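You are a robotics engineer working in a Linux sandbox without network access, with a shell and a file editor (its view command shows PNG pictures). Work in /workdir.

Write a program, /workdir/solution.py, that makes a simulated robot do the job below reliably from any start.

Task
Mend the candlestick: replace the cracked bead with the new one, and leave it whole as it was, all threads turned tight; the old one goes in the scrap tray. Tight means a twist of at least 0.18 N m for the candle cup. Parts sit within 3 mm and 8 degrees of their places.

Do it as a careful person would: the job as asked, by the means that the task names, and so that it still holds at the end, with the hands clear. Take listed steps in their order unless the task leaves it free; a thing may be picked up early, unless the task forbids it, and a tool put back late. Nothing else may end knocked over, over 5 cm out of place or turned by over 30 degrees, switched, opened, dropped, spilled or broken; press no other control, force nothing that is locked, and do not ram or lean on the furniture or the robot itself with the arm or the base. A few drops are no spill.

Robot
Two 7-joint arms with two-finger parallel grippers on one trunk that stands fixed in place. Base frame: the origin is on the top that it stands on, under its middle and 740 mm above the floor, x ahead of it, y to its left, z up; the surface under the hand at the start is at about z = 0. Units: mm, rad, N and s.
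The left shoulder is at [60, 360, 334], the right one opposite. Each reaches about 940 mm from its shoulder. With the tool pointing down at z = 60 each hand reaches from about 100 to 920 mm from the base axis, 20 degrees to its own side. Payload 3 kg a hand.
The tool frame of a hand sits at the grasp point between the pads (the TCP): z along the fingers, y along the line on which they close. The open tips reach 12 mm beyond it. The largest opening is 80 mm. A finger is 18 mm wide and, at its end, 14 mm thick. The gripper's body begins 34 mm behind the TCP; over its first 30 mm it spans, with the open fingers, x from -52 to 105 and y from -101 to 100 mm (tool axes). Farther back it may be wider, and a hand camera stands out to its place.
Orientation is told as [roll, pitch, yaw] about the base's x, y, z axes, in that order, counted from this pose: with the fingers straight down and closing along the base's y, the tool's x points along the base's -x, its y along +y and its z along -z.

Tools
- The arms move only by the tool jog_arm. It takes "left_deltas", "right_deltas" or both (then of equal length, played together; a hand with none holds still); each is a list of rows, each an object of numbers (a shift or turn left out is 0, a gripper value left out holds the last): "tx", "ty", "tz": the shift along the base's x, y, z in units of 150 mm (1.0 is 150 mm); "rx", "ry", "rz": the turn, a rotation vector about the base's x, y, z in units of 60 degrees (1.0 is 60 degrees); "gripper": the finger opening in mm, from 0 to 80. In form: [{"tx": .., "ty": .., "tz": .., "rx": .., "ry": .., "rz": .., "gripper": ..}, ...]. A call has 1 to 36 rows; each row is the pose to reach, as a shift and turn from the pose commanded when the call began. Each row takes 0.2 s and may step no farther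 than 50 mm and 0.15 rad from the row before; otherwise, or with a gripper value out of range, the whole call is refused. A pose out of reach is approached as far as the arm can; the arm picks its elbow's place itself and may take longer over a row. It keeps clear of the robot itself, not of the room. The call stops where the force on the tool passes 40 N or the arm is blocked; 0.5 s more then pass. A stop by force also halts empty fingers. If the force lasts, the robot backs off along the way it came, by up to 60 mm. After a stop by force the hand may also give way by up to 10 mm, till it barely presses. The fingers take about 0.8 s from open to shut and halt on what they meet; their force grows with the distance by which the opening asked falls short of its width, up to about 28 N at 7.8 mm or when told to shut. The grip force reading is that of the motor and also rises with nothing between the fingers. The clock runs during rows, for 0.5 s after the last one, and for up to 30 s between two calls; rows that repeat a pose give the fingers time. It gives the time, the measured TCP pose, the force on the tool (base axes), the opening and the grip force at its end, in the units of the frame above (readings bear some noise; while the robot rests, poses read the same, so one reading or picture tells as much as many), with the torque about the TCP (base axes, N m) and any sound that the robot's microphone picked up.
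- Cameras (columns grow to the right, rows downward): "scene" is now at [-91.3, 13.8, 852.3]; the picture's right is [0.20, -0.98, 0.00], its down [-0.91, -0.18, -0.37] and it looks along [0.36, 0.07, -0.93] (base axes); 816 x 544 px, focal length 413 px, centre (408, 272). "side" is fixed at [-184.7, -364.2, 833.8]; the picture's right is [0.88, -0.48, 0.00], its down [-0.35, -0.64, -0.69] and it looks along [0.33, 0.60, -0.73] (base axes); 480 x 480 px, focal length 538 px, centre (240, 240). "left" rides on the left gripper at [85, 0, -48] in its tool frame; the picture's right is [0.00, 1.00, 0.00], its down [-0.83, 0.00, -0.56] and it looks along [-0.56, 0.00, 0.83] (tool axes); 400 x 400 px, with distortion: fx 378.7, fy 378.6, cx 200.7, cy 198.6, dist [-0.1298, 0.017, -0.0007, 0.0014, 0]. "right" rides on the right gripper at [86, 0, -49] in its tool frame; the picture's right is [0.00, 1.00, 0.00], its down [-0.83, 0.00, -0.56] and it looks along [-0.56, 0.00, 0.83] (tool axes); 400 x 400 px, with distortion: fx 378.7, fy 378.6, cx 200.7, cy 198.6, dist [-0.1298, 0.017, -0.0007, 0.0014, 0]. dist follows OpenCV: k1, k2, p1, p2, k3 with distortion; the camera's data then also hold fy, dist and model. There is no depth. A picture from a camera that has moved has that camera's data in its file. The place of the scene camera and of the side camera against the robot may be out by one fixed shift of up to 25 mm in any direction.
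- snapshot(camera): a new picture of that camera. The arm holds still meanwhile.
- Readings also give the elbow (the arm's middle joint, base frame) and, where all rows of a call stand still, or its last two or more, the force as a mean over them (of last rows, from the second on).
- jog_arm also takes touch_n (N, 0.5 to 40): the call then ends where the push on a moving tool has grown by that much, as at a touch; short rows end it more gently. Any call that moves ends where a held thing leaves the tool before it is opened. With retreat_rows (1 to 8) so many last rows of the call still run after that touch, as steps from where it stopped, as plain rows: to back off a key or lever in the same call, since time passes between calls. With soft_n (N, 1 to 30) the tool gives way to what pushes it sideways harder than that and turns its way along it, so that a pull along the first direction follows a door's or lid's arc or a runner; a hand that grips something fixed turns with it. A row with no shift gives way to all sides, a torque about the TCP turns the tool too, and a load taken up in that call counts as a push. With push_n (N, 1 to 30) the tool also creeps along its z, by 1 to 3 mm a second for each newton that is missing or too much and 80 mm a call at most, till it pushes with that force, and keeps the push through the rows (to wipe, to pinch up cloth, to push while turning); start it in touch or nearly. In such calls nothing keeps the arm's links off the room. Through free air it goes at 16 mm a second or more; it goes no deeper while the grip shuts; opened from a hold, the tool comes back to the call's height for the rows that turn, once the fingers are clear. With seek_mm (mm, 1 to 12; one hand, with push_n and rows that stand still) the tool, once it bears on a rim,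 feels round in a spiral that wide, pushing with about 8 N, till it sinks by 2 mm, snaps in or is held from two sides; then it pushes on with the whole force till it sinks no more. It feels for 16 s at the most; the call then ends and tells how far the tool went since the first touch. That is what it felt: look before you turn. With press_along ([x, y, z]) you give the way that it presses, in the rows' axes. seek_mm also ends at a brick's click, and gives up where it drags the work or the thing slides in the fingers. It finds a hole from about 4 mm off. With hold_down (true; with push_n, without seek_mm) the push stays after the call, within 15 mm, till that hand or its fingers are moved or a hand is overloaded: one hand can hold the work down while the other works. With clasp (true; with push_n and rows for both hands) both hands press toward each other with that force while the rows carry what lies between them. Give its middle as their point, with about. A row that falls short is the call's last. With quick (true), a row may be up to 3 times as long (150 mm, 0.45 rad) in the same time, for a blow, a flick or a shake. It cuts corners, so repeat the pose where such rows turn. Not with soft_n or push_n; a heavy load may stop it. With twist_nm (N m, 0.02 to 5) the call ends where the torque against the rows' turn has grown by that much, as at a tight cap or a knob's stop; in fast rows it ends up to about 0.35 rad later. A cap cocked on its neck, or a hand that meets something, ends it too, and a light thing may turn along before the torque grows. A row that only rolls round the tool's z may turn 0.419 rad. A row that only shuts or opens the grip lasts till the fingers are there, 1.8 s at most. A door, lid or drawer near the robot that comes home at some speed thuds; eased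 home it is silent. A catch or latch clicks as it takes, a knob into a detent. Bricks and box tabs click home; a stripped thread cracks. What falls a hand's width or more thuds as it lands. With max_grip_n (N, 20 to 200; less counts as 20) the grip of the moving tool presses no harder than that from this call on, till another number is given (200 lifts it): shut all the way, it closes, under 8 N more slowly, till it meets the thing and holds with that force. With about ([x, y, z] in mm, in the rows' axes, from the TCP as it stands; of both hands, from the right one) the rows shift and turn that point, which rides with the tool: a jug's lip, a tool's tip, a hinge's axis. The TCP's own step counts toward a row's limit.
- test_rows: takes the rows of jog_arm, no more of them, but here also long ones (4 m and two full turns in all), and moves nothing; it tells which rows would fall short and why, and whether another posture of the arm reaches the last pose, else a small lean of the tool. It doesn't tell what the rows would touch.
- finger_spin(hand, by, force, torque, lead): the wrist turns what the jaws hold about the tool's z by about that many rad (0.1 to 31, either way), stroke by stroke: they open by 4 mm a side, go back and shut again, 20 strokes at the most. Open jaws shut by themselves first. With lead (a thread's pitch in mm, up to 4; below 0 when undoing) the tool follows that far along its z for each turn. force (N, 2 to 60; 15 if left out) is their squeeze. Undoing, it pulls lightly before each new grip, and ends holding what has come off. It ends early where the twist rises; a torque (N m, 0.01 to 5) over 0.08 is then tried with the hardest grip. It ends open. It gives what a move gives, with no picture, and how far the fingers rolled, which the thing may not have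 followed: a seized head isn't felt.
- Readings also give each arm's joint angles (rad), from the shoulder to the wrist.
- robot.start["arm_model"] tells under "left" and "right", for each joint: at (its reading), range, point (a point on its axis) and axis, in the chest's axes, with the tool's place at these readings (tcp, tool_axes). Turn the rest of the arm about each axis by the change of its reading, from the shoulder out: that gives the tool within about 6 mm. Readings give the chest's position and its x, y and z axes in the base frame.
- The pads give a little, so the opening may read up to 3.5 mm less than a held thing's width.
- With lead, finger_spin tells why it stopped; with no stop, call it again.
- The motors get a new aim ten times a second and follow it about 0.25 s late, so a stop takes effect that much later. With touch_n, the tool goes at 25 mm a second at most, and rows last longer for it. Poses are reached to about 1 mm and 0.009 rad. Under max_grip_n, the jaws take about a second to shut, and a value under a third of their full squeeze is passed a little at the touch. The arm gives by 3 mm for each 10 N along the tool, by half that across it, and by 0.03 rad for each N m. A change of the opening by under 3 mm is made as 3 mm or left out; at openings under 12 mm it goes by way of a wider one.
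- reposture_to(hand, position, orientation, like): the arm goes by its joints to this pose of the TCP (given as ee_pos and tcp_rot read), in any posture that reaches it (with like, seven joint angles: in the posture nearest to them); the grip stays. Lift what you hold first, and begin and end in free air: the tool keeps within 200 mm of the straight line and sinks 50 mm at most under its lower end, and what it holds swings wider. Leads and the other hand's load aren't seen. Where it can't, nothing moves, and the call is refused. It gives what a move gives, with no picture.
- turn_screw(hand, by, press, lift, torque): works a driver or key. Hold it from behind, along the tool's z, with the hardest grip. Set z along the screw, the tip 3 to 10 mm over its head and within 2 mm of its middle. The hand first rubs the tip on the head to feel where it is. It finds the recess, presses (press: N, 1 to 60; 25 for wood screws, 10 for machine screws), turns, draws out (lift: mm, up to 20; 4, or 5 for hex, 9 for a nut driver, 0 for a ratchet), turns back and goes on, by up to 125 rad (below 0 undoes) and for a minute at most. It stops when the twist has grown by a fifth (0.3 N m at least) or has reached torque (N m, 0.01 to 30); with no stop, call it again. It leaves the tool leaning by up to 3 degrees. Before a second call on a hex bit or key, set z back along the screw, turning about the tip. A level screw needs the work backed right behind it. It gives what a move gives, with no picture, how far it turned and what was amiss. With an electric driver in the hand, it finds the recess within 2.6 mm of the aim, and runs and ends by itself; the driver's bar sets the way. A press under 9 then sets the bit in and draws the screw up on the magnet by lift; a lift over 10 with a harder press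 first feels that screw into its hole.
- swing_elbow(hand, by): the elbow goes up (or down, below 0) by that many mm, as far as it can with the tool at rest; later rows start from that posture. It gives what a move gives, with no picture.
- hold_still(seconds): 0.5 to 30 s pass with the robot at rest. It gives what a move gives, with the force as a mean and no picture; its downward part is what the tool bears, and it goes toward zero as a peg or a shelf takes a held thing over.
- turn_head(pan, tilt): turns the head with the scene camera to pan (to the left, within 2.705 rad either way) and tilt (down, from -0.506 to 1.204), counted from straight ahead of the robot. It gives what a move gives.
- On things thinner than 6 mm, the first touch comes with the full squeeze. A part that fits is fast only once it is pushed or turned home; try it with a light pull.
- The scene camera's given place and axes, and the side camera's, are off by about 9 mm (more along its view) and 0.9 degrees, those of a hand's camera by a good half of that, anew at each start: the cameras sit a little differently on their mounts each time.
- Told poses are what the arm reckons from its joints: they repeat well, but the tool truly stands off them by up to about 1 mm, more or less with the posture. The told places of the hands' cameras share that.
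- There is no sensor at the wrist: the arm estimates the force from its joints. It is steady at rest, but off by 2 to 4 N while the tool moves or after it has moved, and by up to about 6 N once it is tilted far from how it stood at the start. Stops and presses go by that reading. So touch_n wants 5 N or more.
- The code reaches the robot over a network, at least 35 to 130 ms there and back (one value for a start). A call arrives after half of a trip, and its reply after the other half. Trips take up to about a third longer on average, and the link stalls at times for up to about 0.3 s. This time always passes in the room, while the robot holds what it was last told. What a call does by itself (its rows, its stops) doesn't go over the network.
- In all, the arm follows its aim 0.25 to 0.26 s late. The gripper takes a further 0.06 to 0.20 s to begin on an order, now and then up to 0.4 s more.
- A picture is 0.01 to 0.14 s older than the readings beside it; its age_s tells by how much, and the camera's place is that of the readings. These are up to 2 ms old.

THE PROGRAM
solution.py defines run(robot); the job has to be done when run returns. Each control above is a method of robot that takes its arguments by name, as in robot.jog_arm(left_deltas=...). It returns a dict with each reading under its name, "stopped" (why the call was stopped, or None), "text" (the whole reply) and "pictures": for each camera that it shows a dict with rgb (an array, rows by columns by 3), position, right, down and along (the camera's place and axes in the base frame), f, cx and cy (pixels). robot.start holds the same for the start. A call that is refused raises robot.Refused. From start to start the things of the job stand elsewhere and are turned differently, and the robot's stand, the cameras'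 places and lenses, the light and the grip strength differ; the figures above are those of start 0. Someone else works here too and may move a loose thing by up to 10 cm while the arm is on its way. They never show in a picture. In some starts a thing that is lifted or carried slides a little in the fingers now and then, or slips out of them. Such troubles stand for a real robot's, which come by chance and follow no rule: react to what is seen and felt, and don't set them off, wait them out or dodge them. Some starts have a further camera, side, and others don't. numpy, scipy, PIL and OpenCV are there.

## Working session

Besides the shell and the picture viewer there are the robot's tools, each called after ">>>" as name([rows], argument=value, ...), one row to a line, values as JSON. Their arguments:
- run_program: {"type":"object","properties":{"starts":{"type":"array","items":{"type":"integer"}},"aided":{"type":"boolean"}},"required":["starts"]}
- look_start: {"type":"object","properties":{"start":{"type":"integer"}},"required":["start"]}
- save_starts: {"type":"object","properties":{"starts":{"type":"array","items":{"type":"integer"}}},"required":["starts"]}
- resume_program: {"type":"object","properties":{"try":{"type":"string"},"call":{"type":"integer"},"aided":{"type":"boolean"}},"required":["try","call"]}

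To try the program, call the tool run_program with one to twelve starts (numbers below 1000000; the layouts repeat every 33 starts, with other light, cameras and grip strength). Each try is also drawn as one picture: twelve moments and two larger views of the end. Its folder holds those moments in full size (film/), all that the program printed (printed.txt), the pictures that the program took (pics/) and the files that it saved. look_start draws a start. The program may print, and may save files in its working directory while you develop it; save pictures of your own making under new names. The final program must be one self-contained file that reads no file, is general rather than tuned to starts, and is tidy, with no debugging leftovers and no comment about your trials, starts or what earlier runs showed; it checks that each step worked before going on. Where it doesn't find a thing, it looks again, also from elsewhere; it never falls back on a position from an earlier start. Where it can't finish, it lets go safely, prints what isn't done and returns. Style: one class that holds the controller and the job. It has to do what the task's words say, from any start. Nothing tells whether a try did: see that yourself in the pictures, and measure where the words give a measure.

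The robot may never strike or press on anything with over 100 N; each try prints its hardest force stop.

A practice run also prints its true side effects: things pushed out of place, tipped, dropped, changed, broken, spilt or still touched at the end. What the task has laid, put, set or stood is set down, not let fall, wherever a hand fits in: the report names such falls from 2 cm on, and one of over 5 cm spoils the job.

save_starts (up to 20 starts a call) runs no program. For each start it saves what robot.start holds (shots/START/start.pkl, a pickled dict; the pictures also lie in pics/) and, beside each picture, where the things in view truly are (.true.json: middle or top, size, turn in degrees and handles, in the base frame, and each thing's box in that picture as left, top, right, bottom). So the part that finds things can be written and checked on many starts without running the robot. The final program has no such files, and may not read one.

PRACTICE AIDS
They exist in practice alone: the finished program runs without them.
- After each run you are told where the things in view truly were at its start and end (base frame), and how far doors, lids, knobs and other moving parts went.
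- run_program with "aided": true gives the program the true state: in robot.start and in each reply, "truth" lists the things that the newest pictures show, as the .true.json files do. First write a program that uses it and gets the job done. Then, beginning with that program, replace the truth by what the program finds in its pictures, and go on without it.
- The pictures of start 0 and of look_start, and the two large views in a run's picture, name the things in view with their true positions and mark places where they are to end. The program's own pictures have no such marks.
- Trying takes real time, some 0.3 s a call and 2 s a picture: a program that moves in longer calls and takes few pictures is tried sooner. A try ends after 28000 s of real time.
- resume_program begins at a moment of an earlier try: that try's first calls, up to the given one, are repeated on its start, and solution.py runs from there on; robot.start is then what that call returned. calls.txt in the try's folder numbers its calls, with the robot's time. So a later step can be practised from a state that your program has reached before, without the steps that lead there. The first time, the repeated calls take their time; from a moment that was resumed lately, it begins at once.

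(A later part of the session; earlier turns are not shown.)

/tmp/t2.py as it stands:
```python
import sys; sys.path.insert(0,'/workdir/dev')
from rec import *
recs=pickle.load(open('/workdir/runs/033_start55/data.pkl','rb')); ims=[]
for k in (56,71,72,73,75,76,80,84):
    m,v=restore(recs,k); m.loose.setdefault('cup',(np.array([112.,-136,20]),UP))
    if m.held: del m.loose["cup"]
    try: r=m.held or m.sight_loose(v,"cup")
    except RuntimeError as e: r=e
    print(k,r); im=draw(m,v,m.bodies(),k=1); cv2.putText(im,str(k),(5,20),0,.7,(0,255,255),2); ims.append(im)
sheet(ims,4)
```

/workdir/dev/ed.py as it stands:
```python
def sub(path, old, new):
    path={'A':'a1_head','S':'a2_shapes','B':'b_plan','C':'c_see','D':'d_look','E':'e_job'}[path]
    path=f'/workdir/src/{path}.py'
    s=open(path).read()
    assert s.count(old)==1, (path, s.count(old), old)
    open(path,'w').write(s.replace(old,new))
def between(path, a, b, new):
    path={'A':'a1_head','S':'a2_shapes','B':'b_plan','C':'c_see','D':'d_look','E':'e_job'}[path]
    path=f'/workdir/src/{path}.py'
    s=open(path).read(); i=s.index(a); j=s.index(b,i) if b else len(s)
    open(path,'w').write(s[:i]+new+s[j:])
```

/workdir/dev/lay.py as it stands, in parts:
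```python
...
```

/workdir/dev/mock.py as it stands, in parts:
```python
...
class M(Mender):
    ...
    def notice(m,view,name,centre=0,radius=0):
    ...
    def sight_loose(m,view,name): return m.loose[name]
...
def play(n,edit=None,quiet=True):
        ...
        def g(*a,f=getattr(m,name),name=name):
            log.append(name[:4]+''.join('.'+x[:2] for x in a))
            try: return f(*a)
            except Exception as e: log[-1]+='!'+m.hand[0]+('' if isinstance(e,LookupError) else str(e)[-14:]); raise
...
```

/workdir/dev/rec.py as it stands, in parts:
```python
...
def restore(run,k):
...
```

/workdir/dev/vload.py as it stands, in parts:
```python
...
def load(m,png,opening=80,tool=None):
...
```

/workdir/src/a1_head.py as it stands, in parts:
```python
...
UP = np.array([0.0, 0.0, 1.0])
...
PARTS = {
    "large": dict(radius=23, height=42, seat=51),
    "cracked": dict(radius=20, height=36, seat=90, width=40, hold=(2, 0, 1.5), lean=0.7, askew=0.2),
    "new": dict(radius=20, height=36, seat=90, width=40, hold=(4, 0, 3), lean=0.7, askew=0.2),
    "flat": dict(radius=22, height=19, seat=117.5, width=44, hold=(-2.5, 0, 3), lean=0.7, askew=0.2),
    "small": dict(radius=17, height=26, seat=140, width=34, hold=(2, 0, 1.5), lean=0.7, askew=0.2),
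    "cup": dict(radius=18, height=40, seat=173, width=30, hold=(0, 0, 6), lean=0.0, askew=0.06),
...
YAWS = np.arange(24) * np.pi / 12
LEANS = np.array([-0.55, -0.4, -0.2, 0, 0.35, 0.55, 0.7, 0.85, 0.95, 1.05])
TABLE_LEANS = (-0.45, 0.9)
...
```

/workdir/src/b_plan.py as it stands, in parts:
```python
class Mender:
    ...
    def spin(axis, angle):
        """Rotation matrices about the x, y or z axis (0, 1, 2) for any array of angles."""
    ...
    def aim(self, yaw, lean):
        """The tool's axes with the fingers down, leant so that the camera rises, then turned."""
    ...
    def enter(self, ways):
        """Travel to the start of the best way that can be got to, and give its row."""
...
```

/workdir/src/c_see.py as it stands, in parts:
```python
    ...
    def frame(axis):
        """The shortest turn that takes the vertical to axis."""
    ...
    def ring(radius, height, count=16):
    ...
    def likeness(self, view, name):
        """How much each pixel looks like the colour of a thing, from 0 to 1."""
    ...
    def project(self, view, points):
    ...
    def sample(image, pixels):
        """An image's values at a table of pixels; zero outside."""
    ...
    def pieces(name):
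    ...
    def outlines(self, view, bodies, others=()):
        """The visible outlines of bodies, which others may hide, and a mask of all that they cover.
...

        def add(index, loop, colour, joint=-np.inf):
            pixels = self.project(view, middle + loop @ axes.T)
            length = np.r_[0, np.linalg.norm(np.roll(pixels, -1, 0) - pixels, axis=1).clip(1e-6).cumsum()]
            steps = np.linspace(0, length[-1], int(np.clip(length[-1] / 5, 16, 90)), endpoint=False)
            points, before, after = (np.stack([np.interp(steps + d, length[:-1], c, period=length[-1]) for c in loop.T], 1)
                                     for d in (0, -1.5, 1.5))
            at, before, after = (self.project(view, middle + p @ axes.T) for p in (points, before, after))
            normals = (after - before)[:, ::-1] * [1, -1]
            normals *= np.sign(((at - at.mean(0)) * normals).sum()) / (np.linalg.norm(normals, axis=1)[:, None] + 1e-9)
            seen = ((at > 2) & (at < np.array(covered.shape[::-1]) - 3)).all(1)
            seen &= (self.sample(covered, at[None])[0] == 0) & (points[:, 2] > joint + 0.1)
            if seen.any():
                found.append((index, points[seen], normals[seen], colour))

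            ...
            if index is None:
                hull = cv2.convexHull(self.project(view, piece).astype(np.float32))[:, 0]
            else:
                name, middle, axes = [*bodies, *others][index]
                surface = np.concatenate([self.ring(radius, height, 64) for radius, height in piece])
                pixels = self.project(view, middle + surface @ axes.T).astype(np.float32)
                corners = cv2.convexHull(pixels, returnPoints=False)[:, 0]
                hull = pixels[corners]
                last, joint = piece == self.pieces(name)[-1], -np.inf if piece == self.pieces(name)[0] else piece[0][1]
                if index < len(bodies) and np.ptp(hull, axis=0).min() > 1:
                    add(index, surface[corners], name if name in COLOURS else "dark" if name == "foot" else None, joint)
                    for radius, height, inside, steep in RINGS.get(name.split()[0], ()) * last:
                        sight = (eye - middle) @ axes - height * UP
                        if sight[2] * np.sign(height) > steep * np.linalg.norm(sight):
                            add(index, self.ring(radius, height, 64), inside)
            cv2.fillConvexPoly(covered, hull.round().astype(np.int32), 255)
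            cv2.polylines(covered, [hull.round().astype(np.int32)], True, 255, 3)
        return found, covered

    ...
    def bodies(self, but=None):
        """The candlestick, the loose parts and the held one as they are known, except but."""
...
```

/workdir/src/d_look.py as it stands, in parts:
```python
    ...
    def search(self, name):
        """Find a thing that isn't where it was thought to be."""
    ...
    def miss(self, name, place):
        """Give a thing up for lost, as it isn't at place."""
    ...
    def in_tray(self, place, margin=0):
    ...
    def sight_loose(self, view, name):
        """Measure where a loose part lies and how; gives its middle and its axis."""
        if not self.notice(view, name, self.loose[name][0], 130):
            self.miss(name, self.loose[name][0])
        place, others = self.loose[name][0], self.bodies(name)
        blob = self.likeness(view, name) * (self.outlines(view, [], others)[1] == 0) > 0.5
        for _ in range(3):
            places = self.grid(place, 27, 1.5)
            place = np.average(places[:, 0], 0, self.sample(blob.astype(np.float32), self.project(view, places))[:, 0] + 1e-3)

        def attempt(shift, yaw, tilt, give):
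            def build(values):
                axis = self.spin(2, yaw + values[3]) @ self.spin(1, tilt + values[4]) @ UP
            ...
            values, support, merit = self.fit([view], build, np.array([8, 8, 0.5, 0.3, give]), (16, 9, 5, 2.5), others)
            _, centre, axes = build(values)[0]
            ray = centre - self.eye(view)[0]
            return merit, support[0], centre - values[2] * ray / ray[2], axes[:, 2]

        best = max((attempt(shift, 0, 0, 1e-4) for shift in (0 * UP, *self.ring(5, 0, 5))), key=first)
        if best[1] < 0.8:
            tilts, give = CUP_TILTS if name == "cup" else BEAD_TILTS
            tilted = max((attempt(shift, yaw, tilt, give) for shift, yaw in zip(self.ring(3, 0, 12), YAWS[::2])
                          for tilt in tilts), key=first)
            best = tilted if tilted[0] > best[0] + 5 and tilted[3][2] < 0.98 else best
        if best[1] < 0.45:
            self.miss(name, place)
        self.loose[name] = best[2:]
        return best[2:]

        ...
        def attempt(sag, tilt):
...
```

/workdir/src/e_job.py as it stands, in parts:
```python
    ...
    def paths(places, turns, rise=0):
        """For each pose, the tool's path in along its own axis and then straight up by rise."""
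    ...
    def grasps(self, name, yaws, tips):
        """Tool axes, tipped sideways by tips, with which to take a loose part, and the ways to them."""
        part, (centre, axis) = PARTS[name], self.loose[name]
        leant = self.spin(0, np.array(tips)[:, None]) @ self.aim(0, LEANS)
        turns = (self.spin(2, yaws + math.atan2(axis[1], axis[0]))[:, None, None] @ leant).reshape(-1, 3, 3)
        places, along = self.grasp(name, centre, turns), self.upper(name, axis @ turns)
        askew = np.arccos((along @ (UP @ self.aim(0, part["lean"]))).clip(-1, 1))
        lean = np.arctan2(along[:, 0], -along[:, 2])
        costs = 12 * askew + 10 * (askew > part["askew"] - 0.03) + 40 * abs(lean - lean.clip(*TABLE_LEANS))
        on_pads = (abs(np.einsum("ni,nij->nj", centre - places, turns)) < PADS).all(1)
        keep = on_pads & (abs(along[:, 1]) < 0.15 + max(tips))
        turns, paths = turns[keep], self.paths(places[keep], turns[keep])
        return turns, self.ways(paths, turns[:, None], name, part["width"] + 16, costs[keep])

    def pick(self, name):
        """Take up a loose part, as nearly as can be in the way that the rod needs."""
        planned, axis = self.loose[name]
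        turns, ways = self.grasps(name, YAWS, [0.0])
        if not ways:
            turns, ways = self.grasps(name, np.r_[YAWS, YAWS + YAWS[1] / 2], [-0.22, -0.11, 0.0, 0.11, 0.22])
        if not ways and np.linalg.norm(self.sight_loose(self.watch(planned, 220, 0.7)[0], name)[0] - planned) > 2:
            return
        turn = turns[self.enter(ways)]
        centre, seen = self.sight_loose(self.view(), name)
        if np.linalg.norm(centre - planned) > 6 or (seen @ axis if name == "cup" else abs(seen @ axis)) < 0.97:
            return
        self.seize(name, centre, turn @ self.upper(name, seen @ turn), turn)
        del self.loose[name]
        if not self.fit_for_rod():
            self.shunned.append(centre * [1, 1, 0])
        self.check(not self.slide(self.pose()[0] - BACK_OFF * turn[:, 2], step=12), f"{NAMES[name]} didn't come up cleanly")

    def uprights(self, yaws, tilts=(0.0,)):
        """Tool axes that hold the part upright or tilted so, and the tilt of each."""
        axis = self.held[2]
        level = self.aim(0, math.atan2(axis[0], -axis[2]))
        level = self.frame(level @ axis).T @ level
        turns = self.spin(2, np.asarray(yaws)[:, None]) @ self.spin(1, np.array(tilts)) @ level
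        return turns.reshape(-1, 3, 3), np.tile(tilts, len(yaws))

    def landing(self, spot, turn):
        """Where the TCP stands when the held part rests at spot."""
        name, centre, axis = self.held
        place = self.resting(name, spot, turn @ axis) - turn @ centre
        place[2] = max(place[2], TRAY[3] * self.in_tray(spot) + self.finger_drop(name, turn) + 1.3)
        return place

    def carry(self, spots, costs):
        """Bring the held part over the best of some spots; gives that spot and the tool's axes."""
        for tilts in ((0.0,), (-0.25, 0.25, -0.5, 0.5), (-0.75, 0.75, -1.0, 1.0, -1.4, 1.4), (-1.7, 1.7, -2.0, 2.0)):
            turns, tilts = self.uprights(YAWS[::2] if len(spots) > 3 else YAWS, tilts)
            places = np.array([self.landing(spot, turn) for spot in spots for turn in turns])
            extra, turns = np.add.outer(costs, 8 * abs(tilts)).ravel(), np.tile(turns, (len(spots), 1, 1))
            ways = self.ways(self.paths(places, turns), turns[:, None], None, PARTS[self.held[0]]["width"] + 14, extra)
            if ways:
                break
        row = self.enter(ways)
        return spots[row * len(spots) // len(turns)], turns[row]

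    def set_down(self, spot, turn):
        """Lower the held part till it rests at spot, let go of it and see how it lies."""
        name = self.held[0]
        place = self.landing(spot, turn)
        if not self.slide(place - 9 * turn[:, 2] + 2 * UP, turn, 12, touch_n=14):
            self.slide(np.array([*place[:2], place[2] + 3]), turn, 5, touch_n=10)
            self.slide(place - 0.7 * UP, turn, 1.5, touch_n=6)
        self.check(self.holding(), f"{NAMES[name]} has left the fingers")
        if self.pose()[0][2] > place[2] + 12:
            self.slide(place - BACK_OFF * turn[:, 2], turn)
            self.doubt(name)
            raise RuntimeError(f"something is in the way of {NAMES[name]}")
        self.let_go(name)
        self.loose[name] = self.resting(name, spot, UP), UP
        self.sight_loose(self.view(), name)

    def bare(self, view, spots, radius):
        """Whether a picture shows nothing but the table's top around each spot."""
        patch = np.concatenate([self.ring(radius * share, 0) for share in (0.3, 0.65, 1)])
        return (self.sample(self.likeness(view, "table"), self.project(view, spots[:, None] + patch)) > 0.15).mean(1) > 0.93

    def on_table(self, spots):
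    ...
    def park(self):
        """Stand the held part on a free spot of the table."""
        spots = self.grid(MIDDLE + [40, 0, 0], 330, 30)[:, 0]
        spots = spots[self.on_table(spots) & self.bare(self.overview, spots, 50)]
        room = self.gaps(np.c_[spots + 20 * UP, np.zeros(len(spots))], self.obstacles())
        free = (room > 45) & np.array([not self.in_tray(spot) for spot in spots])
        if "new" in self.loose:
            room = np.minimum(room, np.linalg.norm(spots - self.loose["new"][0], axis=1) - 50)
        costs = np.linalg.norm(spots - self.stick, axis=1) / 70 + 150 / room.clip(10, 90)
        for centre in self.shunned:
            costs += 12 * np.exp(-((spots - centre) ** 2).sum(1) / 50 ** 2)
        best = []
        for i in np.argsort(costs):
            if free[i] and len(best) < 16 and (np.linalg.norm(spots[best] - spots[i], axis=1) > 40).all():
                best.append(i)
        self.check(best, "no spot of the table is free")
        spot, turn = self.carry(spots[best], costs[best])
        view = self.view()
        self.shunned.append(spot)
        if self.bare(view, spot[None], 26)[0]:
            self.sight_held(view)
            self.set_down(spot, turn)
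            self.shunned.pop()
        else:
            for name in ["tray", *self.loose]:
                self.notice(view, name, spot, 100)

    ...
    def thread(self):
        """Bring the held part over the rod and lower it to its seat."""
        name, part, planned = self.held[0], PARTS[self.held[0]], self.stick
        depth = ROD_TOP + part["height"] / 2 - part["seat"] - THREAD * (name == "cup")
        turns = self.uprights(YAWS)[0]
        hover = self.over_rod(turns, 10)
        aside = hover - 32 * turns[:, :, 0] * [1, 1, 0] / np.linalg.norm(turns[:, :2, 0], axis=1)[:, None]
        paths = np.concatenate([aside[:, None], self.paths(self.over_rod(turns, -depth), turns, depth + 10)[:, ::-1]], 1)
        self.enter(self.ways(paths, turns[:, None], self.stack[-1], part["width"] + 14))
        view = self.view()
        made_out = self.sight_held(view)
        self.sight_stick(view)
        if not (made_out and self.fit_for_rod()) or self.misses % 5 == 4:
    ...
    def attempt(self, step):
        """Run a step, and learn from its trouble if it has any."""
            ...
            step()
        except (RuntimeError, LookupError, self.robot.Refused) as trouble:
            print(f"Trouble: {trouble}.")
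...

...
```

View /workdir/view/m.png

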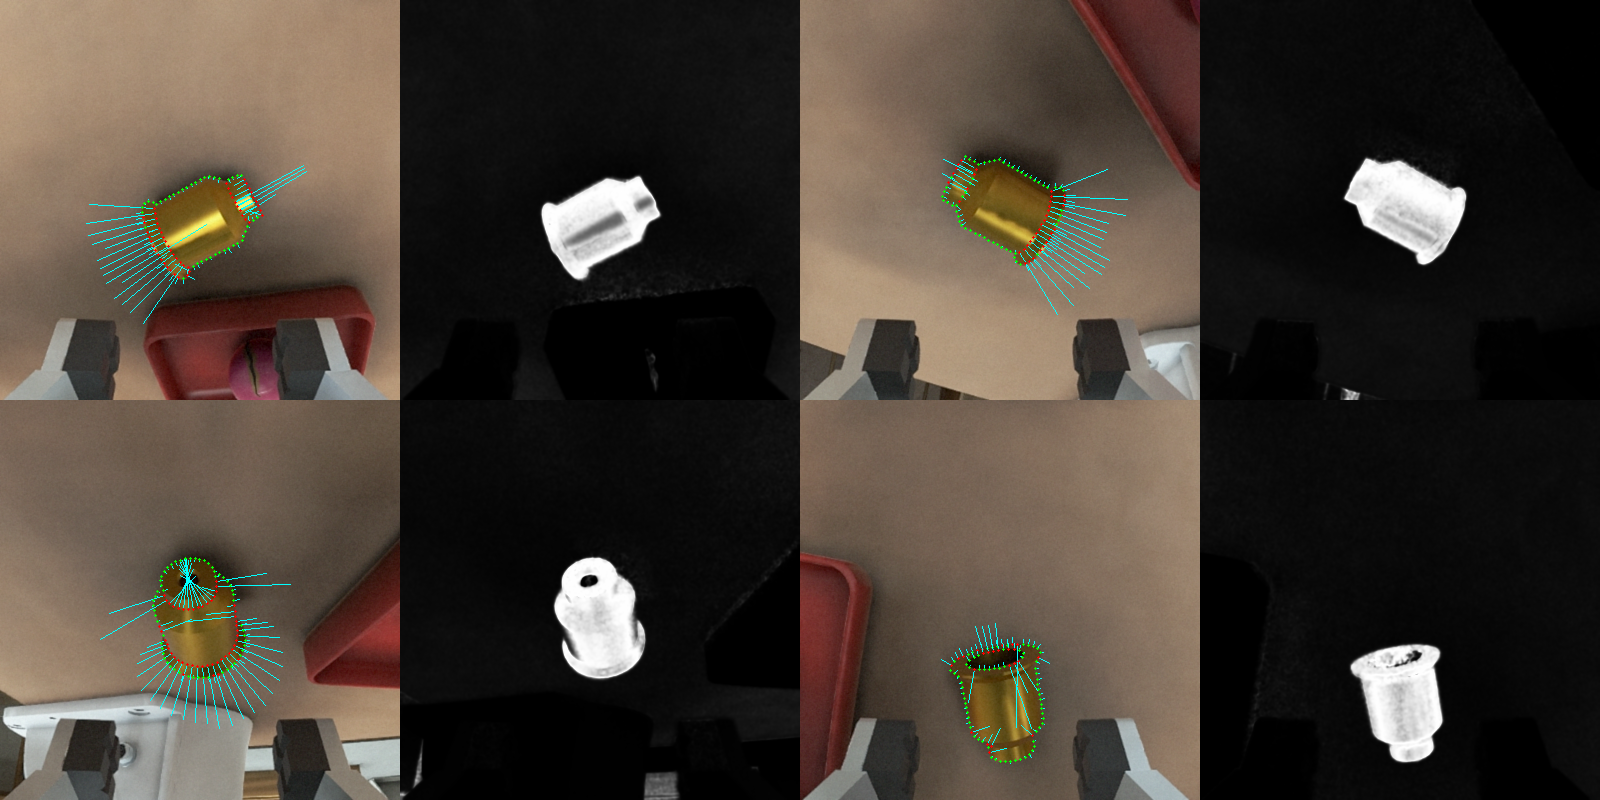

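```bash
cd /workdir/dev; cat > /tmp/e2.py <<'EOF'
from ed import *
sub('C','def add(index, loop, colour, joint=-np.inf):','def add(index, loop, colour, low=-np.inf, high=np.inf):')
sub('C','(points[:, 2] > joint + 0.1)','(points[:, 2] > low + 0.1) & (points[:, 2] < high - 0.1)')
sub('C','''                last, joint = piece == self.pieces(name)[-1], -np.inf if piece == self.pieces(name)[0] else piece[0][1]
''','''                lowest, last = piece == self.pieces(name)[0], piece == self.pieces(name)[-1]
                joints = -np.inf if lowest else piece[0][1], np.inf if last else piece[-1][1]
''')
sub('C','else None, joint)','else None, *joints)')
sub('D','''        if not self.notice(view, name, self.loose[name][0], 130):
            self.miss(name, self.loose[name][0])
''','''        known, (x, y, z) = self.loose[name]
        if not self.notice(view, name, known, 130):
            self.miss(name, known)
''')
sub('D','''            tilted = max((attempt(shift, yaw, tilt, give) for shift, yaw in zip(self.ring(3, 0, 12), YAWS[::2])
                          for tilt in tilts), key=first)
''','''            starts = [(known - place, math.atan2(y, x), math.atan2(math.hypot(x, y), z))]
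            starts += [(0, yaw, tilt) for yaw in YAWS[::2] for tilt in tilts]
            tilted = max((attempt(*start, give) for start in starts), key=first)
''')
sub('E','''        """Whether a picture shows nothing but the table's top around each spot."""
        patch = np.concatenate([self.ring(radius * share, 0) for share in (0.3, 0.65, 1)])
        return (self.sample(self.likeness(view, "table"), self.project(view, spots[:, None] + patch)) > 0.15).mean(1) > 0.93
''','''        """Whether a picture shows nothing but the table's top and known things around each spot."""
        patch = np.concatenate([self.ring(radius * share, 0) for share in (0.3, 0.65, 1)])
        known = np.maximum(self.likeness(view, "table"), self.outlines(view, [], self.bodies())[1])
        return (self.sample(known, self.project(view, spots[:, None] + patch)) > 0.15).mean(1) > 0.93
''')
between('E','    def uprights(','    def landing(','''    def uprights(self, yaws):
        """Tool axes that hold the part upright."""
        axis = self.held[2]
        level = self.aim(0, math.atan2(axis[0], -axis[2]))
        return self.spin(2, yaws) @ self.frame(level @ axis).T @ level

''')
between('E','    def carry(','    def set_down(','''    def carry(self, spots, costs):
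        """Bring the held part over the best of some spots, as upright as can be; gives that spot and the tool's axes.

        A cup that can't be stood up is laid with its mouth toward the hand, from where the next grasp can do it.
        """
        (name, _, axis), yaws = self.held, YAWS[::2] if len(spots) > 3 else YAWS
        tilts = np.arccos((self.aim(0, LEANS) @ axis)[:, 2].clip(-1, 1))
        leans = LEANS[np.argsort(np.where((name == "cup") & (tilts > 0.4), 1 + abs(tilts - 1.9), tilts))]
        for turns in (self.uprights(yaws), *self.aim(yaws, leans[:, None])):
            places = np.array([self.landing(spot, turn) for spot in spots for turn in turns])
            turns, extra = np.tile(turns, (len(spots), 1, 1)), np.repeat(costs, len(yaws))
            ways = self.ways(self.paths(places, turns), turns[:, None], None, PARTS[name]["width"] + 14, extra)
            if ways:
                break
        row = self.enter(ways)
        return spots[row // len(yaws)], turns[row]

''')
sub('E','turns = self.uprights(YAWS)[0]','turns = self.uprights(YAWS)')
sub('E','''+ 40 * abs(lean - lean.clip(*TABLE_LEANS))
''','''+ 40 * abs(lean - lean.clip(*TABLE_LEANS))
        costs += 40 * (abs(along[:, 1]) - 0.2).clip(0)
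''')
sub('E','(abs(along[:, 1]) < 0.15 + max(tips))','(abs(along[:, 1]) < (0.15 + max(tips) if name == "cup" else 0.75))')
sub('E','''    def pick(self, name):
        """Take up a loose part, as nearly as can be in the way that the rod needs."""
''','''    def pick(self, name, make_room=True):
        """Take up a loose part, as nearly as can be in the way that the rod needs, or a neighbour that hems it in."""
''')
sub('E','''        turn = turns[self.enter(ways)]
        centre, seen''','''        for other, (centre, _) in self.loose.items():
            if not ways and make_room and other != name and np.linalg.norm(centre - planned) < 100 and not self.in_tray(centre):
                self.shunned += [planned, centre]
                self.pick(other, False)
                return
        turn = turns[self.enter(ways)]
        centre, seen''')
sub('E','self.shunned.append(centre * [1, 1, 0])','self.shunned.append(centre)')
sub('E','((spots - centre) ** 2).sum(1)','((spots - centre)[:, :2] ** 2).sum(1)')
sub('E','except (RuntimeError, LookupError, self.robot.Refused)','except (RuntimeError, LookupError, ValueError, cv2.error, self.robot.Refused)')
sub('A','hold=(4, 0, 3)','hold=(3.5, 0, 2)')
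sub('A','hold=(-2.5, 0, 3)','hold=(-1, 0, 2.4)')
sub('A','width=34, hold=(2, 0, 1.5)','width=34, hold=(0, 0, 1.2)')
EOF
PYTHONPATH=. python3 /tmp/e2.py; sed -i 's/(56,71,72,73,75,76,80,84)/(56,71,72,73,78,82,95,99)/' /tmp/t2.py; python3 /tmp/t2.py; sed -i "s/''.join('.'+x\[:2\] for x in a)/''.join('.'+str(x)[:2] for x in a)/" mock.py
cat > /tmp/t4.py <<'EOF'
import sys; sys.path.insert(0,'/workdir/dev')
from rec import *
import re
for run in ('029_start35','029_start39','033_start39','033_start45','029_start33'):
    recs=pickle.load(open(f'/workdir/runs/{run}/data.pkl','rb')); L=open(f'/workdir/runs/{run}/log.txt').read().split('\n'); n=0
    for i,l in enumerate(L):
        g=re.search(r'locate cup .*, (0\.[5-9]\d|1\.\d*)\) true (\[.*?\]) y\S+ t(\d+)$',l); p=re.search(r'picture (\d+) (left|right)',L[i-1])
        if g and p and int(g[3])>5 and n<5 and not L[i+1].startswith('['):
            n+=1; m,v=restore(recs,int(p[1])); T=np.array(eval(g[2]),float); m.held=None; m.loose['cup']=(T+[3,2,0],UP)
            try: c,a=m.sight_loose(v,'cup'); print(run,p[1],'err',(c-T).round(1),'tilt',round(math.degrees(math.acos(a[2]))),'true',g[3])
            except RuntimeError as e: print(run,p[1],e,g[3])
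EOF
python3 /tmp/t4.py
```

```text
56 (array([ 113.6381763 , -135.23889713,   15.78736934]), array([-0.00911829, -0.99436695,  0.10559941]))
71 (array([ 113.48025667, -135.22244216,   15.7873949 ]), array([-0.01505728, -0.99429487,  0.10559824]))
72 the candle cup isn't where it was
73 (array([ 113.33449219, -134.77570005,   15.78735429]), array([-0.00251361, -0.9944055 ,  0.1056001 ]))
78 (array([ 20.00604668, 115.12181963,  15.787377  ]), array([-0.86421042, -0.49192397,  0.10559906]))
82 (array([239.0739289 , 269.62900924,  15.78737914]), array([-0.85563699, -0.50668944,  0.10559896]))
95 (array([ 94.18502666, 186.01103069,  15.78738203]), array([0.5027652 , 0.85794874, 0.10559883]))
99 (array([269.07664442, 331.31900412,  15.78738178]), array([-0.85610173,  0.50590385,  0.10559884]))
029_start35 38 err [ 0.   0.1 -0.2] tilt 84 true 84
029_start35 39 err [-0.2  0.4 -0.2] tilt 84 true 84
029_start35 41 err [-2.1  0.7 -0.2] tilt 84 true 84
029_start35 42 err [-1.   0.3 -0.2] tilt 84 true 84
029_start35 43 err [-1.1  0.2 -0.2] tilt 84 true 84
029_start39 44 err [-1.2  0.8  0. ] tilt 180 true 180
029_start39 58 err [-1.5  0.6  0. ] tilt 180 true 180
029_start39 72 err [-1.7  0.7  0. ] tilt 180 true 180
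029_start39 86 err [-1.5  0.5  0. ] tilt 180 true 180
033_start45 42 err [ 0.7 -0.3 -0.2] tilt 84 true 84
033_start45 43 err [ 0.6 -1.9 -0.2] tilt 84 true 84
```

```bash
cd /workdir/dev; OMP_NUM_THREADS=1 python3 mock.py | awk '{print $1,$2,$(NF>20?16:NF-1)}' | tr '\n' '|'; cd ..; cat src/*.py dev/log.py > solution.py; python3 -c "import solution"
```

```text
0 OK 0|1 OK 0|2 OK 0|3 OK 0|4 OK 0|5 OK 0|6 OK 0|7 OK 0|8 OK 0|9 OK 0|10 OK 0|11 OK 0|12 OK 0|13 OK 0|14 OK 0|15 OK 0|16 OK 0|17 OK 0|18 OK 0|19 OK 0|20 OK 0|21 OK 0|22 OK 0|23 OK 0|24 OK 0|25 OK 0|26 OK 0|27 OK 0|28 OK 0|29 OK 0|31 OK 0|30 OK 0|32 OK 0|
```

>>> run_program(starts=[43,25,112,113,114,115,116,117,118,119,120,121], aided=true)

```text
start 43: the program ran to its end; ended at 571 s after 357 calls; force stops 0; side effects: none; picture: runs/034_start43/film.png
truly, at the start (base frame, mm): candlestick foot middle [156.0, 127.0, 81.0], turned -58.0 degrees; large bead middle [156.0, 127.0, 51.0], turned -58.0 degrees; bead middle [108.0, -20.0, 18.0], turned 134.0 degrees; flat bead middle [156.0, 127.0, 117.0], turned -58.0 degrees; small bead middle [156.0, 127.0, 140.0], turned -58.0 degrees; candle cup middle [156.0, 127.0, 173.0], turned -58.0 degrees; cracked bead middle [156.0, 127.0, 90.0], turned -58.0 degrees; scrap tray top [144.0, -161.0, 4.0], turned -58.0 degrees; candlestick leaflet middle [374.0, 209.0, 133.0], turned -94.0 degrees
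truly, at the end (base frame, mm): candlestick foot middle [157.0, 130.0, 81.0], turned -66.0 degrees; large bead middle [157.0, 130.0, 51.0], turned -66.0 degrees; bead middle [156.0, 129.0, 90.0], turned 140.0 degrees; flat bead middle [156.0, 129.0, 117.0], turned -66.0 degrees; small bead middle [156.0, 130.0, 140.0], turned -77.0 degrees; candle cup middle [157.0, 130.0, 173.0], turned -87.0 degrees; cracked bead middle [141.0, -161.0, 22.0], turned -102.0 degrees; scrap tray top [144.0, -161.0, 4.0], turned -58.0 degrees; candlestick leaflet middle [374.0, 209.0, 133.0], turned -94.0 degrees
1 The candlestick is mended.

start 25: the program ran to its end; ended at 526 s after 341 calls; force stops 0; side effects: none; picture: runs/034_start25/film.png
truly, at the start (base frame, mm): candlestick foot middle [226.0, 109.0, 81.0], turned -94.0 degrees; large bead middle [226.0, 109.0, 51.0], turned -94.0 degrees; bead middle [89.0, -62.0, 18.0], turned 156.0 degrees; flat bead middle [226.0, 109.0, 117.0], turned -94.0 degrees; small bead middle [226.0, 109.0, 140.0], turned -94.0 degrees; candle cup middle [226.0, 109.0, 173.0], turned -94.0 degrees; cracked bead middle [226.0, 109.0, 90.0], turned -94.0 degrees; scrap tray top [199.0, -67.0, 4.0], turned 105.0 degrees; candlestick leaflet middle [462.0, 164.0, 133.0], turned -84.0 degrees; scrap tray middle [199.0, -67.0, 12.0], turned 105.0 degrees
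truly, at the end (base frame, mm): candlestick foot middle [229.0, 112.0, 81.0], turned -96.0 degrees; large bead middle [229.0, 112.0, 51.0], turned -96.0 degrees; bead middle [229.0, 112.0, 90.0], turned 91.0 degrees; flat bead middle [229.0, 112.0, 117.0], turned -97.0 degrees; small bead middle [229.0, 112.0, 140.0], turned -109.0 degrees; candle cup middle [229.0, 112.0, 173.0], turned 59.0 degrees; cracked bead middle [198.0, -68.0, 22.0], turned -136.0 degrees; scrap tray top [199.0, -67.0, 4.0], turned 105.0 degrees; candlestick leaflet middle [462.0, 164.0, 133.0], turned -84.0 degrees
1 Trouble: the candle cup didn't find the rod.
1 The candlestick is mended.

start 112: the program ran to its end; ended at 565 s after 359 calls; force stops 0; side effects: none; picture: runs/034_start112/film.png
truly, at the start (base frame, mm): candlestick foot middle [130.0, 146.0, 81.0], turned -75.0 degrees; large bead middle [130.0, 146.0, 51.0], turned -75.0 degrees; bead middle [181.0, 3.0, 18.0], turned 179.0 degrees; flat bead middle [130.0, 146.0, 117.0], turned -75.0 degrees; small bead middle [130.0, 146.0, 140.0], turned -75.0 degrees; candle cup middle [130.0, 146.0, 173.0], turned -75.0 degrees; cracked bead middle [130.0, 146.0, 90.0], turned -75.0 degrees; scrap tray top [67.0, -167.0, 4.0], turned -99.0 degrees; candlestick leaflet middle [432.0, -40.0, 133.0], turned -70.0 degrees
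truly, at the end (base frame, mm): candlestick foot middle [129.0, 150.0, 81.0], turned -110.0 degrees; large bead middle [129.0, 150.0, 51.0], turned -110.0 degrees; bead middle [129.0, 150.0, 90.0], turned 53.0 degrees; flat bead middle [129.0, 151.0, 117.0], turned -124.0 degrees; small bead middle [129.0, 151.0, 140.0], turned 176.0 degrees; candle cup middle [129.0, 150.0, 173.0], turned 99.0 degrees; cracked bead middle [65.0, -169.0, 22.0], turned -29.0 degrees; scrap tray top [67.0, -167.0, 4.0], turned -99.0 degrees
1 The candlestick is mended.

start 113: the program ran to its end; ended at 519 s after 321 calls; force stops 0; side effects: none; picture: runs/034_start113/film.png
truly, at the start (base frame, mm): candlestick foot middle [238.0, -16.0, 81.0], turned -75.0 degrees; large bead middle [238.0, -16.0, 51.0], turned -75.0 degrees; bead middle [111.0, 109.0, 18.0], turned -142.0 degrees; flat bead middle [238.0, -16.0, 117.0], turned -75.0 degrees; small bead middle [238.0, -16.0, 140.0], turned -75.0 degrees; candle cup middle [238.0, -16.0, 173.0], turned -75.0 degrees; cracked bead middle [238.0, -16.0, 90.0], turned -75.0 degrees; scrap tray top [74.0, -141.0, 4.0], turned 104.0 degrees; candlestick leaflet middle [474.0, -90.0, 133.0], turned -83.0 degrees
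truly, at the end (base frame, mm): candlestick foot middle [240.0, -23.0, 81.0], turned -83.0 degrees; large bead middle [240.0, -23.0, 51.0], turned -83.0 degrees; bead middle [240.0, -23.0, 90.0], turned 118.0 degrees; flat bead middle [240.0, -23.0, 117.0], turned -113.0 degrees; small bead middle [240.0, -22.0, 140.0], turned -52.0 degrees; candle cup middle [240.0, -23.0, 173.0], turned -42.0 degrees; cracked bead middle [72.0, -142.0, 22.0], turned 63.0 degrees; scrap tray top [74.0, -141.0, 4.0], turned 104.0 degrees
1 The candlestick is mended.

start 114: the program ran to its end; ended at 532 s after 336 calls; force stops 0; side effects: none; picture: runs/034_start114/film.png
truly, at the start (base frame, mm): candlestick foot middle [240.0, -79.0, 81.0], turned 134.0 degrees; large bead middle [240.0, -79.0, 51.0], turned 134.0 degrees; bead middle [109.0, 39.0, 18.0], turned -77.0 degrees; flat bead middle [240.0, -79.0, 117.0], turned 134.0 degrees; small bead middle [240.0, -79.0, 140.0], turned 134.0 degrees; candle cup middle [240.0, -79.0, 173.0], turned 134.0 degrees; cracked bead middle [240.0, -79.0, 90.0], turned 134.0 degrees; scrap tray top [85.0, 163.0, 4.0], turned 119.0 degrees
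truly, at the end (base frame, mm): candlestick foot middle [242.0, -79.0, 81.0], turned 130.0 degrees; large bead middle [242.0, -79.0, 51.0], turned 130.0 degrees; bead middle [242.0, -80.0, 90.0], turned -37.0 degrees; flat bead middle [242.0, -79.0, 117.0], turned 55.0 degrees; small bead middle [243.0, -79.0, 140.0], turned 78.0 degrees; candle cup middle [242.0, -79.0, 173.0], turned -124.0 degrees; cracked bead middle [82.0, 162.0, 22.0], turned -165.0 degrees; scrap tray top [85.0, 162.0, 4.0], turned 119.0 degrees
1 Trouble: the small bead didn't find the rod.
1 The candlestick is mended.

start 115: the program ran to its end; ended at 642 s after 420 calls; force stops 0; side effects: none; picture: runs/034_start115/film.png
truly, at the start (base frame, mm): candlestick foot middle [50.0, 183.0, 81.0], turned -75.0 degrees; large bead middle [50.0, 183.0, 51.0], turned -75.0 degrees; bead middle [222.0, 125.0, 18.0], turned -70.0 degrees; flat bead middle [50.0, 183.0, 117.0], turned -75.0 degrees; small bead middle [50.0, 183.0, 140.0], turned -75.0 degrees; candle cup middle [50.0, 183.0, 173.0], turned -75.0 degrees; cracked bead middle [50.0, 183.0, 90.0], turned -75.0 degrees; scrap tray top [145.0, -6.0, 4.0], turned -19.0 degrees; candlestick leaflet middle [413.0, 91.0, 133.0], turned -100.0 degrees
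truly, at the end (base frame, mm): candlestick foot middle [44.0, 191.0, 81.0], turned -91.0 degrees; large bead middle [44.0, 191.0, 51.0], turned -91.0 degrees; bead middle [44.0, 191.0, 90.0], turned 78.0 degrees; flat bead middle [44.0, 191.0, 117.0], turned -84.0 degrees; small bead middle [44.0, 191.0, 140.0], turned -106.0 degrees; candle cup middle [44.0, 191.0, 173.0], turned 9.0 degrees; cracked bead middle [145.0, -8.0, 22.0], turned 31.0 degrees; scrap tray top [145.0, -6.0, 4.0], turned -19.0 degrees
1 The candlestick is mended.

start 116: the program ran to its end; ended at 534 s after 329 calls; force stops 0; side effects: none; picture: runs/034_start116/film.png
truly, at the start (base frame, mm): candlestick foot middle [100.0, 157.0, 81.0], turned -99.0 degrees; large bead middle [100.0, 157.0, 51.0], turned -99.0 degrees; bead middle [129.0, -31.0, 18.0], turned 69.0 degrees; flat bead middle [100.0, 157.0, 117.0], turned -99.0 degrees; small bead middle [100.0, 157.0, 140.0], turned -99.0 degrees; candle cup middle [100.0, 157.0, 173.0], turned -99.0 degrees; cracked bead middle [100.0, 157.0, 90.0], turned -99.0 degrees; scrap tray top [137.0, -166.0, 4.0], turned -128.0 degrees; candlestick leaflet middle [436.0, 148.0, 133.0], turned -84.0 degrees
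truly, at the end (base frame, mm): candlestick foot middle [97.0, 165.0, 81.0], turned -109.0 degrees; large bead middle [97.0, 165.0, 51.0], turned -108.0 degrees; bead middle [97.0, 165.0, 90.0], turned 11.0 degrees; flat bead middle [97.0, 165.0, 117.0], turned -132.0 degrees; small bead middle [97.0, 165.0, 140.0], turned -116.0 degrees; candle cup middle [97.0, 165.0, 173.0], turned 10.0 degrees; cracked bead middle [136.0, -166.0, 22.0], turned -95.0 degrees; scrap tray top [137.0, -166.0, 4.0], turned -128.0 degrees
1 The candlestick is mended.

start 117: the program ran to its end; ended at 879 s after 581 calls; force stops 0; side effects: none; picture: runs/034_start117/film.png
truly, at the start (base frame, mm): candlestick foot middle [91.0, 205.0, 81.0], turned -102.0 degrees; large bead middle [91.0, 205.0, 51.0], turned -102.0 degrees; bead middle [175.0, 48.0, 18.0], turned -65.0 degrees; flat bead middle [91.0, 205.0, 117.0], turned -102.0 degrees; small bead middle [91.0, 205.0, 140.0], turned -102.0 degrees; candle cup middle [91.0, 205.0, 173.0], turned -102.0 degrees; cracked bead middle [91.0, 205.0, 90.0], turned -102.0 degrees; scrap tray top [155.0, -139.0, 4.0], turned -163.0 degrees; candlestick leaflet middle [413.0, 108.0, 133.0], turned -100.0 degrees
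truly, at the end (base frame, mm): candlestick foot middle [90.0, 212.0, 81.0], turned -114.0 degrees; large bead middle [90.0, 212.0, 51.0], turned -114.0 degrees; bead middle [90.0, 212.0, 90.0], turned 162.0 degrees; flat bead middle [90.0, 212.0, 117.0], turned -129.0 degrees; small bead middle [90.0, 212.0, 140.0], turned -113.0 degrees; candle cup middle [90.0, 212.0, 173.0], turned -122.0 degrees; cracked bead middle [154.0, -141.0, 22.0], turned 36.0 degrees; scrap tray top [155.0, -139.0, 4.0], turned -163.0 degrees
1 Trouble: the left arm has too few views of the candlestick.
1 Trouble: the new bead didn't find the rod.
1 The candlestick is mended.

start 118: the program ran to its end; ended at 535 s after 345 calls; force stops 0; side effects: none; picture: runs/034_start118/film.png
truly, at the start (base frame, mm): candlestick foot middle [138.0, 25.0, 81.0], turned 70.0 degrees; large bead middle [138.0, 25.0, 51.0], turned 70.0 degrees; bead middle [39.0, -87.0, 18.0], turned -162.0 degrees; flat bead middle [138.0, 25.0, 117.0], turned 70.0 degrees; small bead middle [138.0, 25.0, 140.0], turned 70.0 degrees; candle cup middle [138.0, 25.0, 173.0], turned 70.0 degrees; cracked bead middle [138.0, 25.0, 90.0], turned 70.0 degrees; scrap tray top [70.0, 202.0, 4.0], turned -169.0 degrees
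truly, at the end (base frame, mm): candlestick foot middle [140.0, 32.0, 81.0], turned 52.0 degrees; large bead middle [140.0, 32.0, 51.0], turned 52.0 degrees; bead middle [140.0, 33.0, 90.0], turned 180.0 degrees; flat bead middle [140.0, 33.0, 117.0], turned 51.0 degrees; small bead middle [140.0, 33.0, 140.0], turned 39.0 degrees; candle cup middle [140.0, 32.0, 173.0], turned 37.0 degrees; cracked bead middle [72.0, 199.0, 22.0], turned 26.0 degrees; scrap tray top [70.0, 202.0, 4.0], turned -169.0 degrees
1 The candlestick is mended.

start 119: the program ran to its end; ended at 590 s after 354 calls; force stops 0; side effects: none; picture: runs/034_start119/film.png
truly, at the start (base frame, mm): candlestick foot middle [122.0, 3.0, 81.0], turned -85.0 degrees; large bead middle [122.0, 3.0, 51.0], turned -85.0 degrees; bead middle [34.0, 154.0, 18.0], turned -144.0 degrees; flat bead middle [122.0, 3.0, 117.0], turned -85.0 degrees; small bead middle [122.0, 3.0, 140.0], turned -85.0 degrees; candle cup middle [122.0, 3.0, 173.0], turned -85.0 degrees; cracked bead middle [122.0, 3.0, 90.0], turned -85.0 degrees; scrap tray top [45.0, -161.0, 4.0], turned 102.0 degrees; candlestick leaflet middle [391.0, 97.0, 133.0], turned -103.0 degrees
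truly, at the end (base frame, mm): candlestick foot middle [123.0, 7.0, 81.0], turned -104.0 degrees; large bead middle [123.0, 7.0, 51.0], turned -104.0 degrees; bead middle [123.0, 7.0, 90.0], turned -104.0 degrees; flat bead middle [123.0, 7.0, 117.0], turned -103.0 degrees; small bead middle [123.0, 8.0, 140.0], turned -103.0 degrees; candle cup middle [123.0, 7.0, 173.0], turned 14.0 degrees; cracked bead middle [44.0, -161.0, 22.0], turned -115.0 degrees; scrap tray top [45.0, -161.0, 4.0], turned 102.0 degrees
1 The candlestick is mended.

start 120: the program ran to its end; ended at 556 s after 347 calls; force stops 0; side effects: none; picture: runs/034_start120/film.png
truly, at the start (base frame, mm): candlestick foot middle [127.0, 133.0, 81.0], turned -110.0 degrees; large bead middle [127.0, 133.0, 51.0], turned -110.0 degrees; bead middle [195.0, 21.0, 18.0], turned 37.0 degrees; flat bead middle [127.0, 133.0, 117.0], turned -110.0 degrees; small bead middle [127.0, 133.0, 140.0], turned -110.0 degrees; candle cup middle [127.0, 133.0, 173.0], turned -110.0 degrees; cracked bead middle [127.0, 133.0, 90.0], turned -110.0 degrees; scrap tray top [144.0, -157.0, 4.0], turned -61.0 degrees; candlestick leaflet middle [401.0, 0.0, 133.0], turned -92.0 degrees
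truly, at the end (base frame, mm): candlestick foot middle [127.0, 138.0, 81.0], turned -122.0 degrees; large bead middle [127.0, 138.0, 51.0], turned -122.0 degrees; bead middle [126.0, 139.0, 90.0], turned 98.0 degrees; flat bead middle [127.0, 139.0, 117.0], turned -167.0 degrees; small bead middle [127.0, 139.0, 140.0], turned -130.0 degrees; candle cup middle [127.0, 138.0, 173.0], turned -107.0 degrees; cracked bead middle [143.0, -158.0, 22.0], turned -33.0 degrees; scrap tray top [144.0, -157.0, 4.0], turned -61.0 degrees
1 The candlestick is mended.

start 121: the program ran to its end; ended at 521 s after 324 calls; force stops 0; side effects: none; picture: runs/034_start121/film.png
truly, at the start (base frame, mm): candlestick foot middle [204.0, 142.0, 81.0], turned -123.0 degrees; large bead middle [204.0, 142.0, 51.0], turned -123.0 degrees; bead middle [231.0, -48.0, 18.0], turned 5.0 degrees; flat bead middle [204.0, 142.0, 117.0], turned -123.0 degrees; small bead middle [204.0, 142.0, 140.0], turned -123.0 degrees; candle cup middle [204.0, 142.0, 173.0], turned -123.0 degrees; cracked bead middle [204.0, 142.0, 90.0], turned -123.0 degrees; scrap tray top [225.0, -161.0, 4.0], turned -111.0 degrees; candlestick leaflet middle [482.0, 95.0, 133.0], turned -80.0 degrees
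truly, at the end (base frame, mm): candlestick foot middle [204.0, 144.0, 81.0], turned -124.0 degrees; large bead middle [204.0, 144.0, 51.0], turned -124.0 degrees; bead middle [204.0, 144.0, 90.0], turned -72.0 degrees; flat bead middle [203.0, 144.0, 117.0], turned -125.0 degrees; small bead middle [204.0, 144.0, 140.0], turned -128.0 degrees; candle cup middle [204.0, 144.0, 173.0], turned 143.0 degrees; cracked bead middle [224.0, -160.0, 22.0], turned -110.0 degrees; scrap tray top [225.0, -161.0, 4.0], turned -111.0 degrees
1 The candlestick is mended.
```

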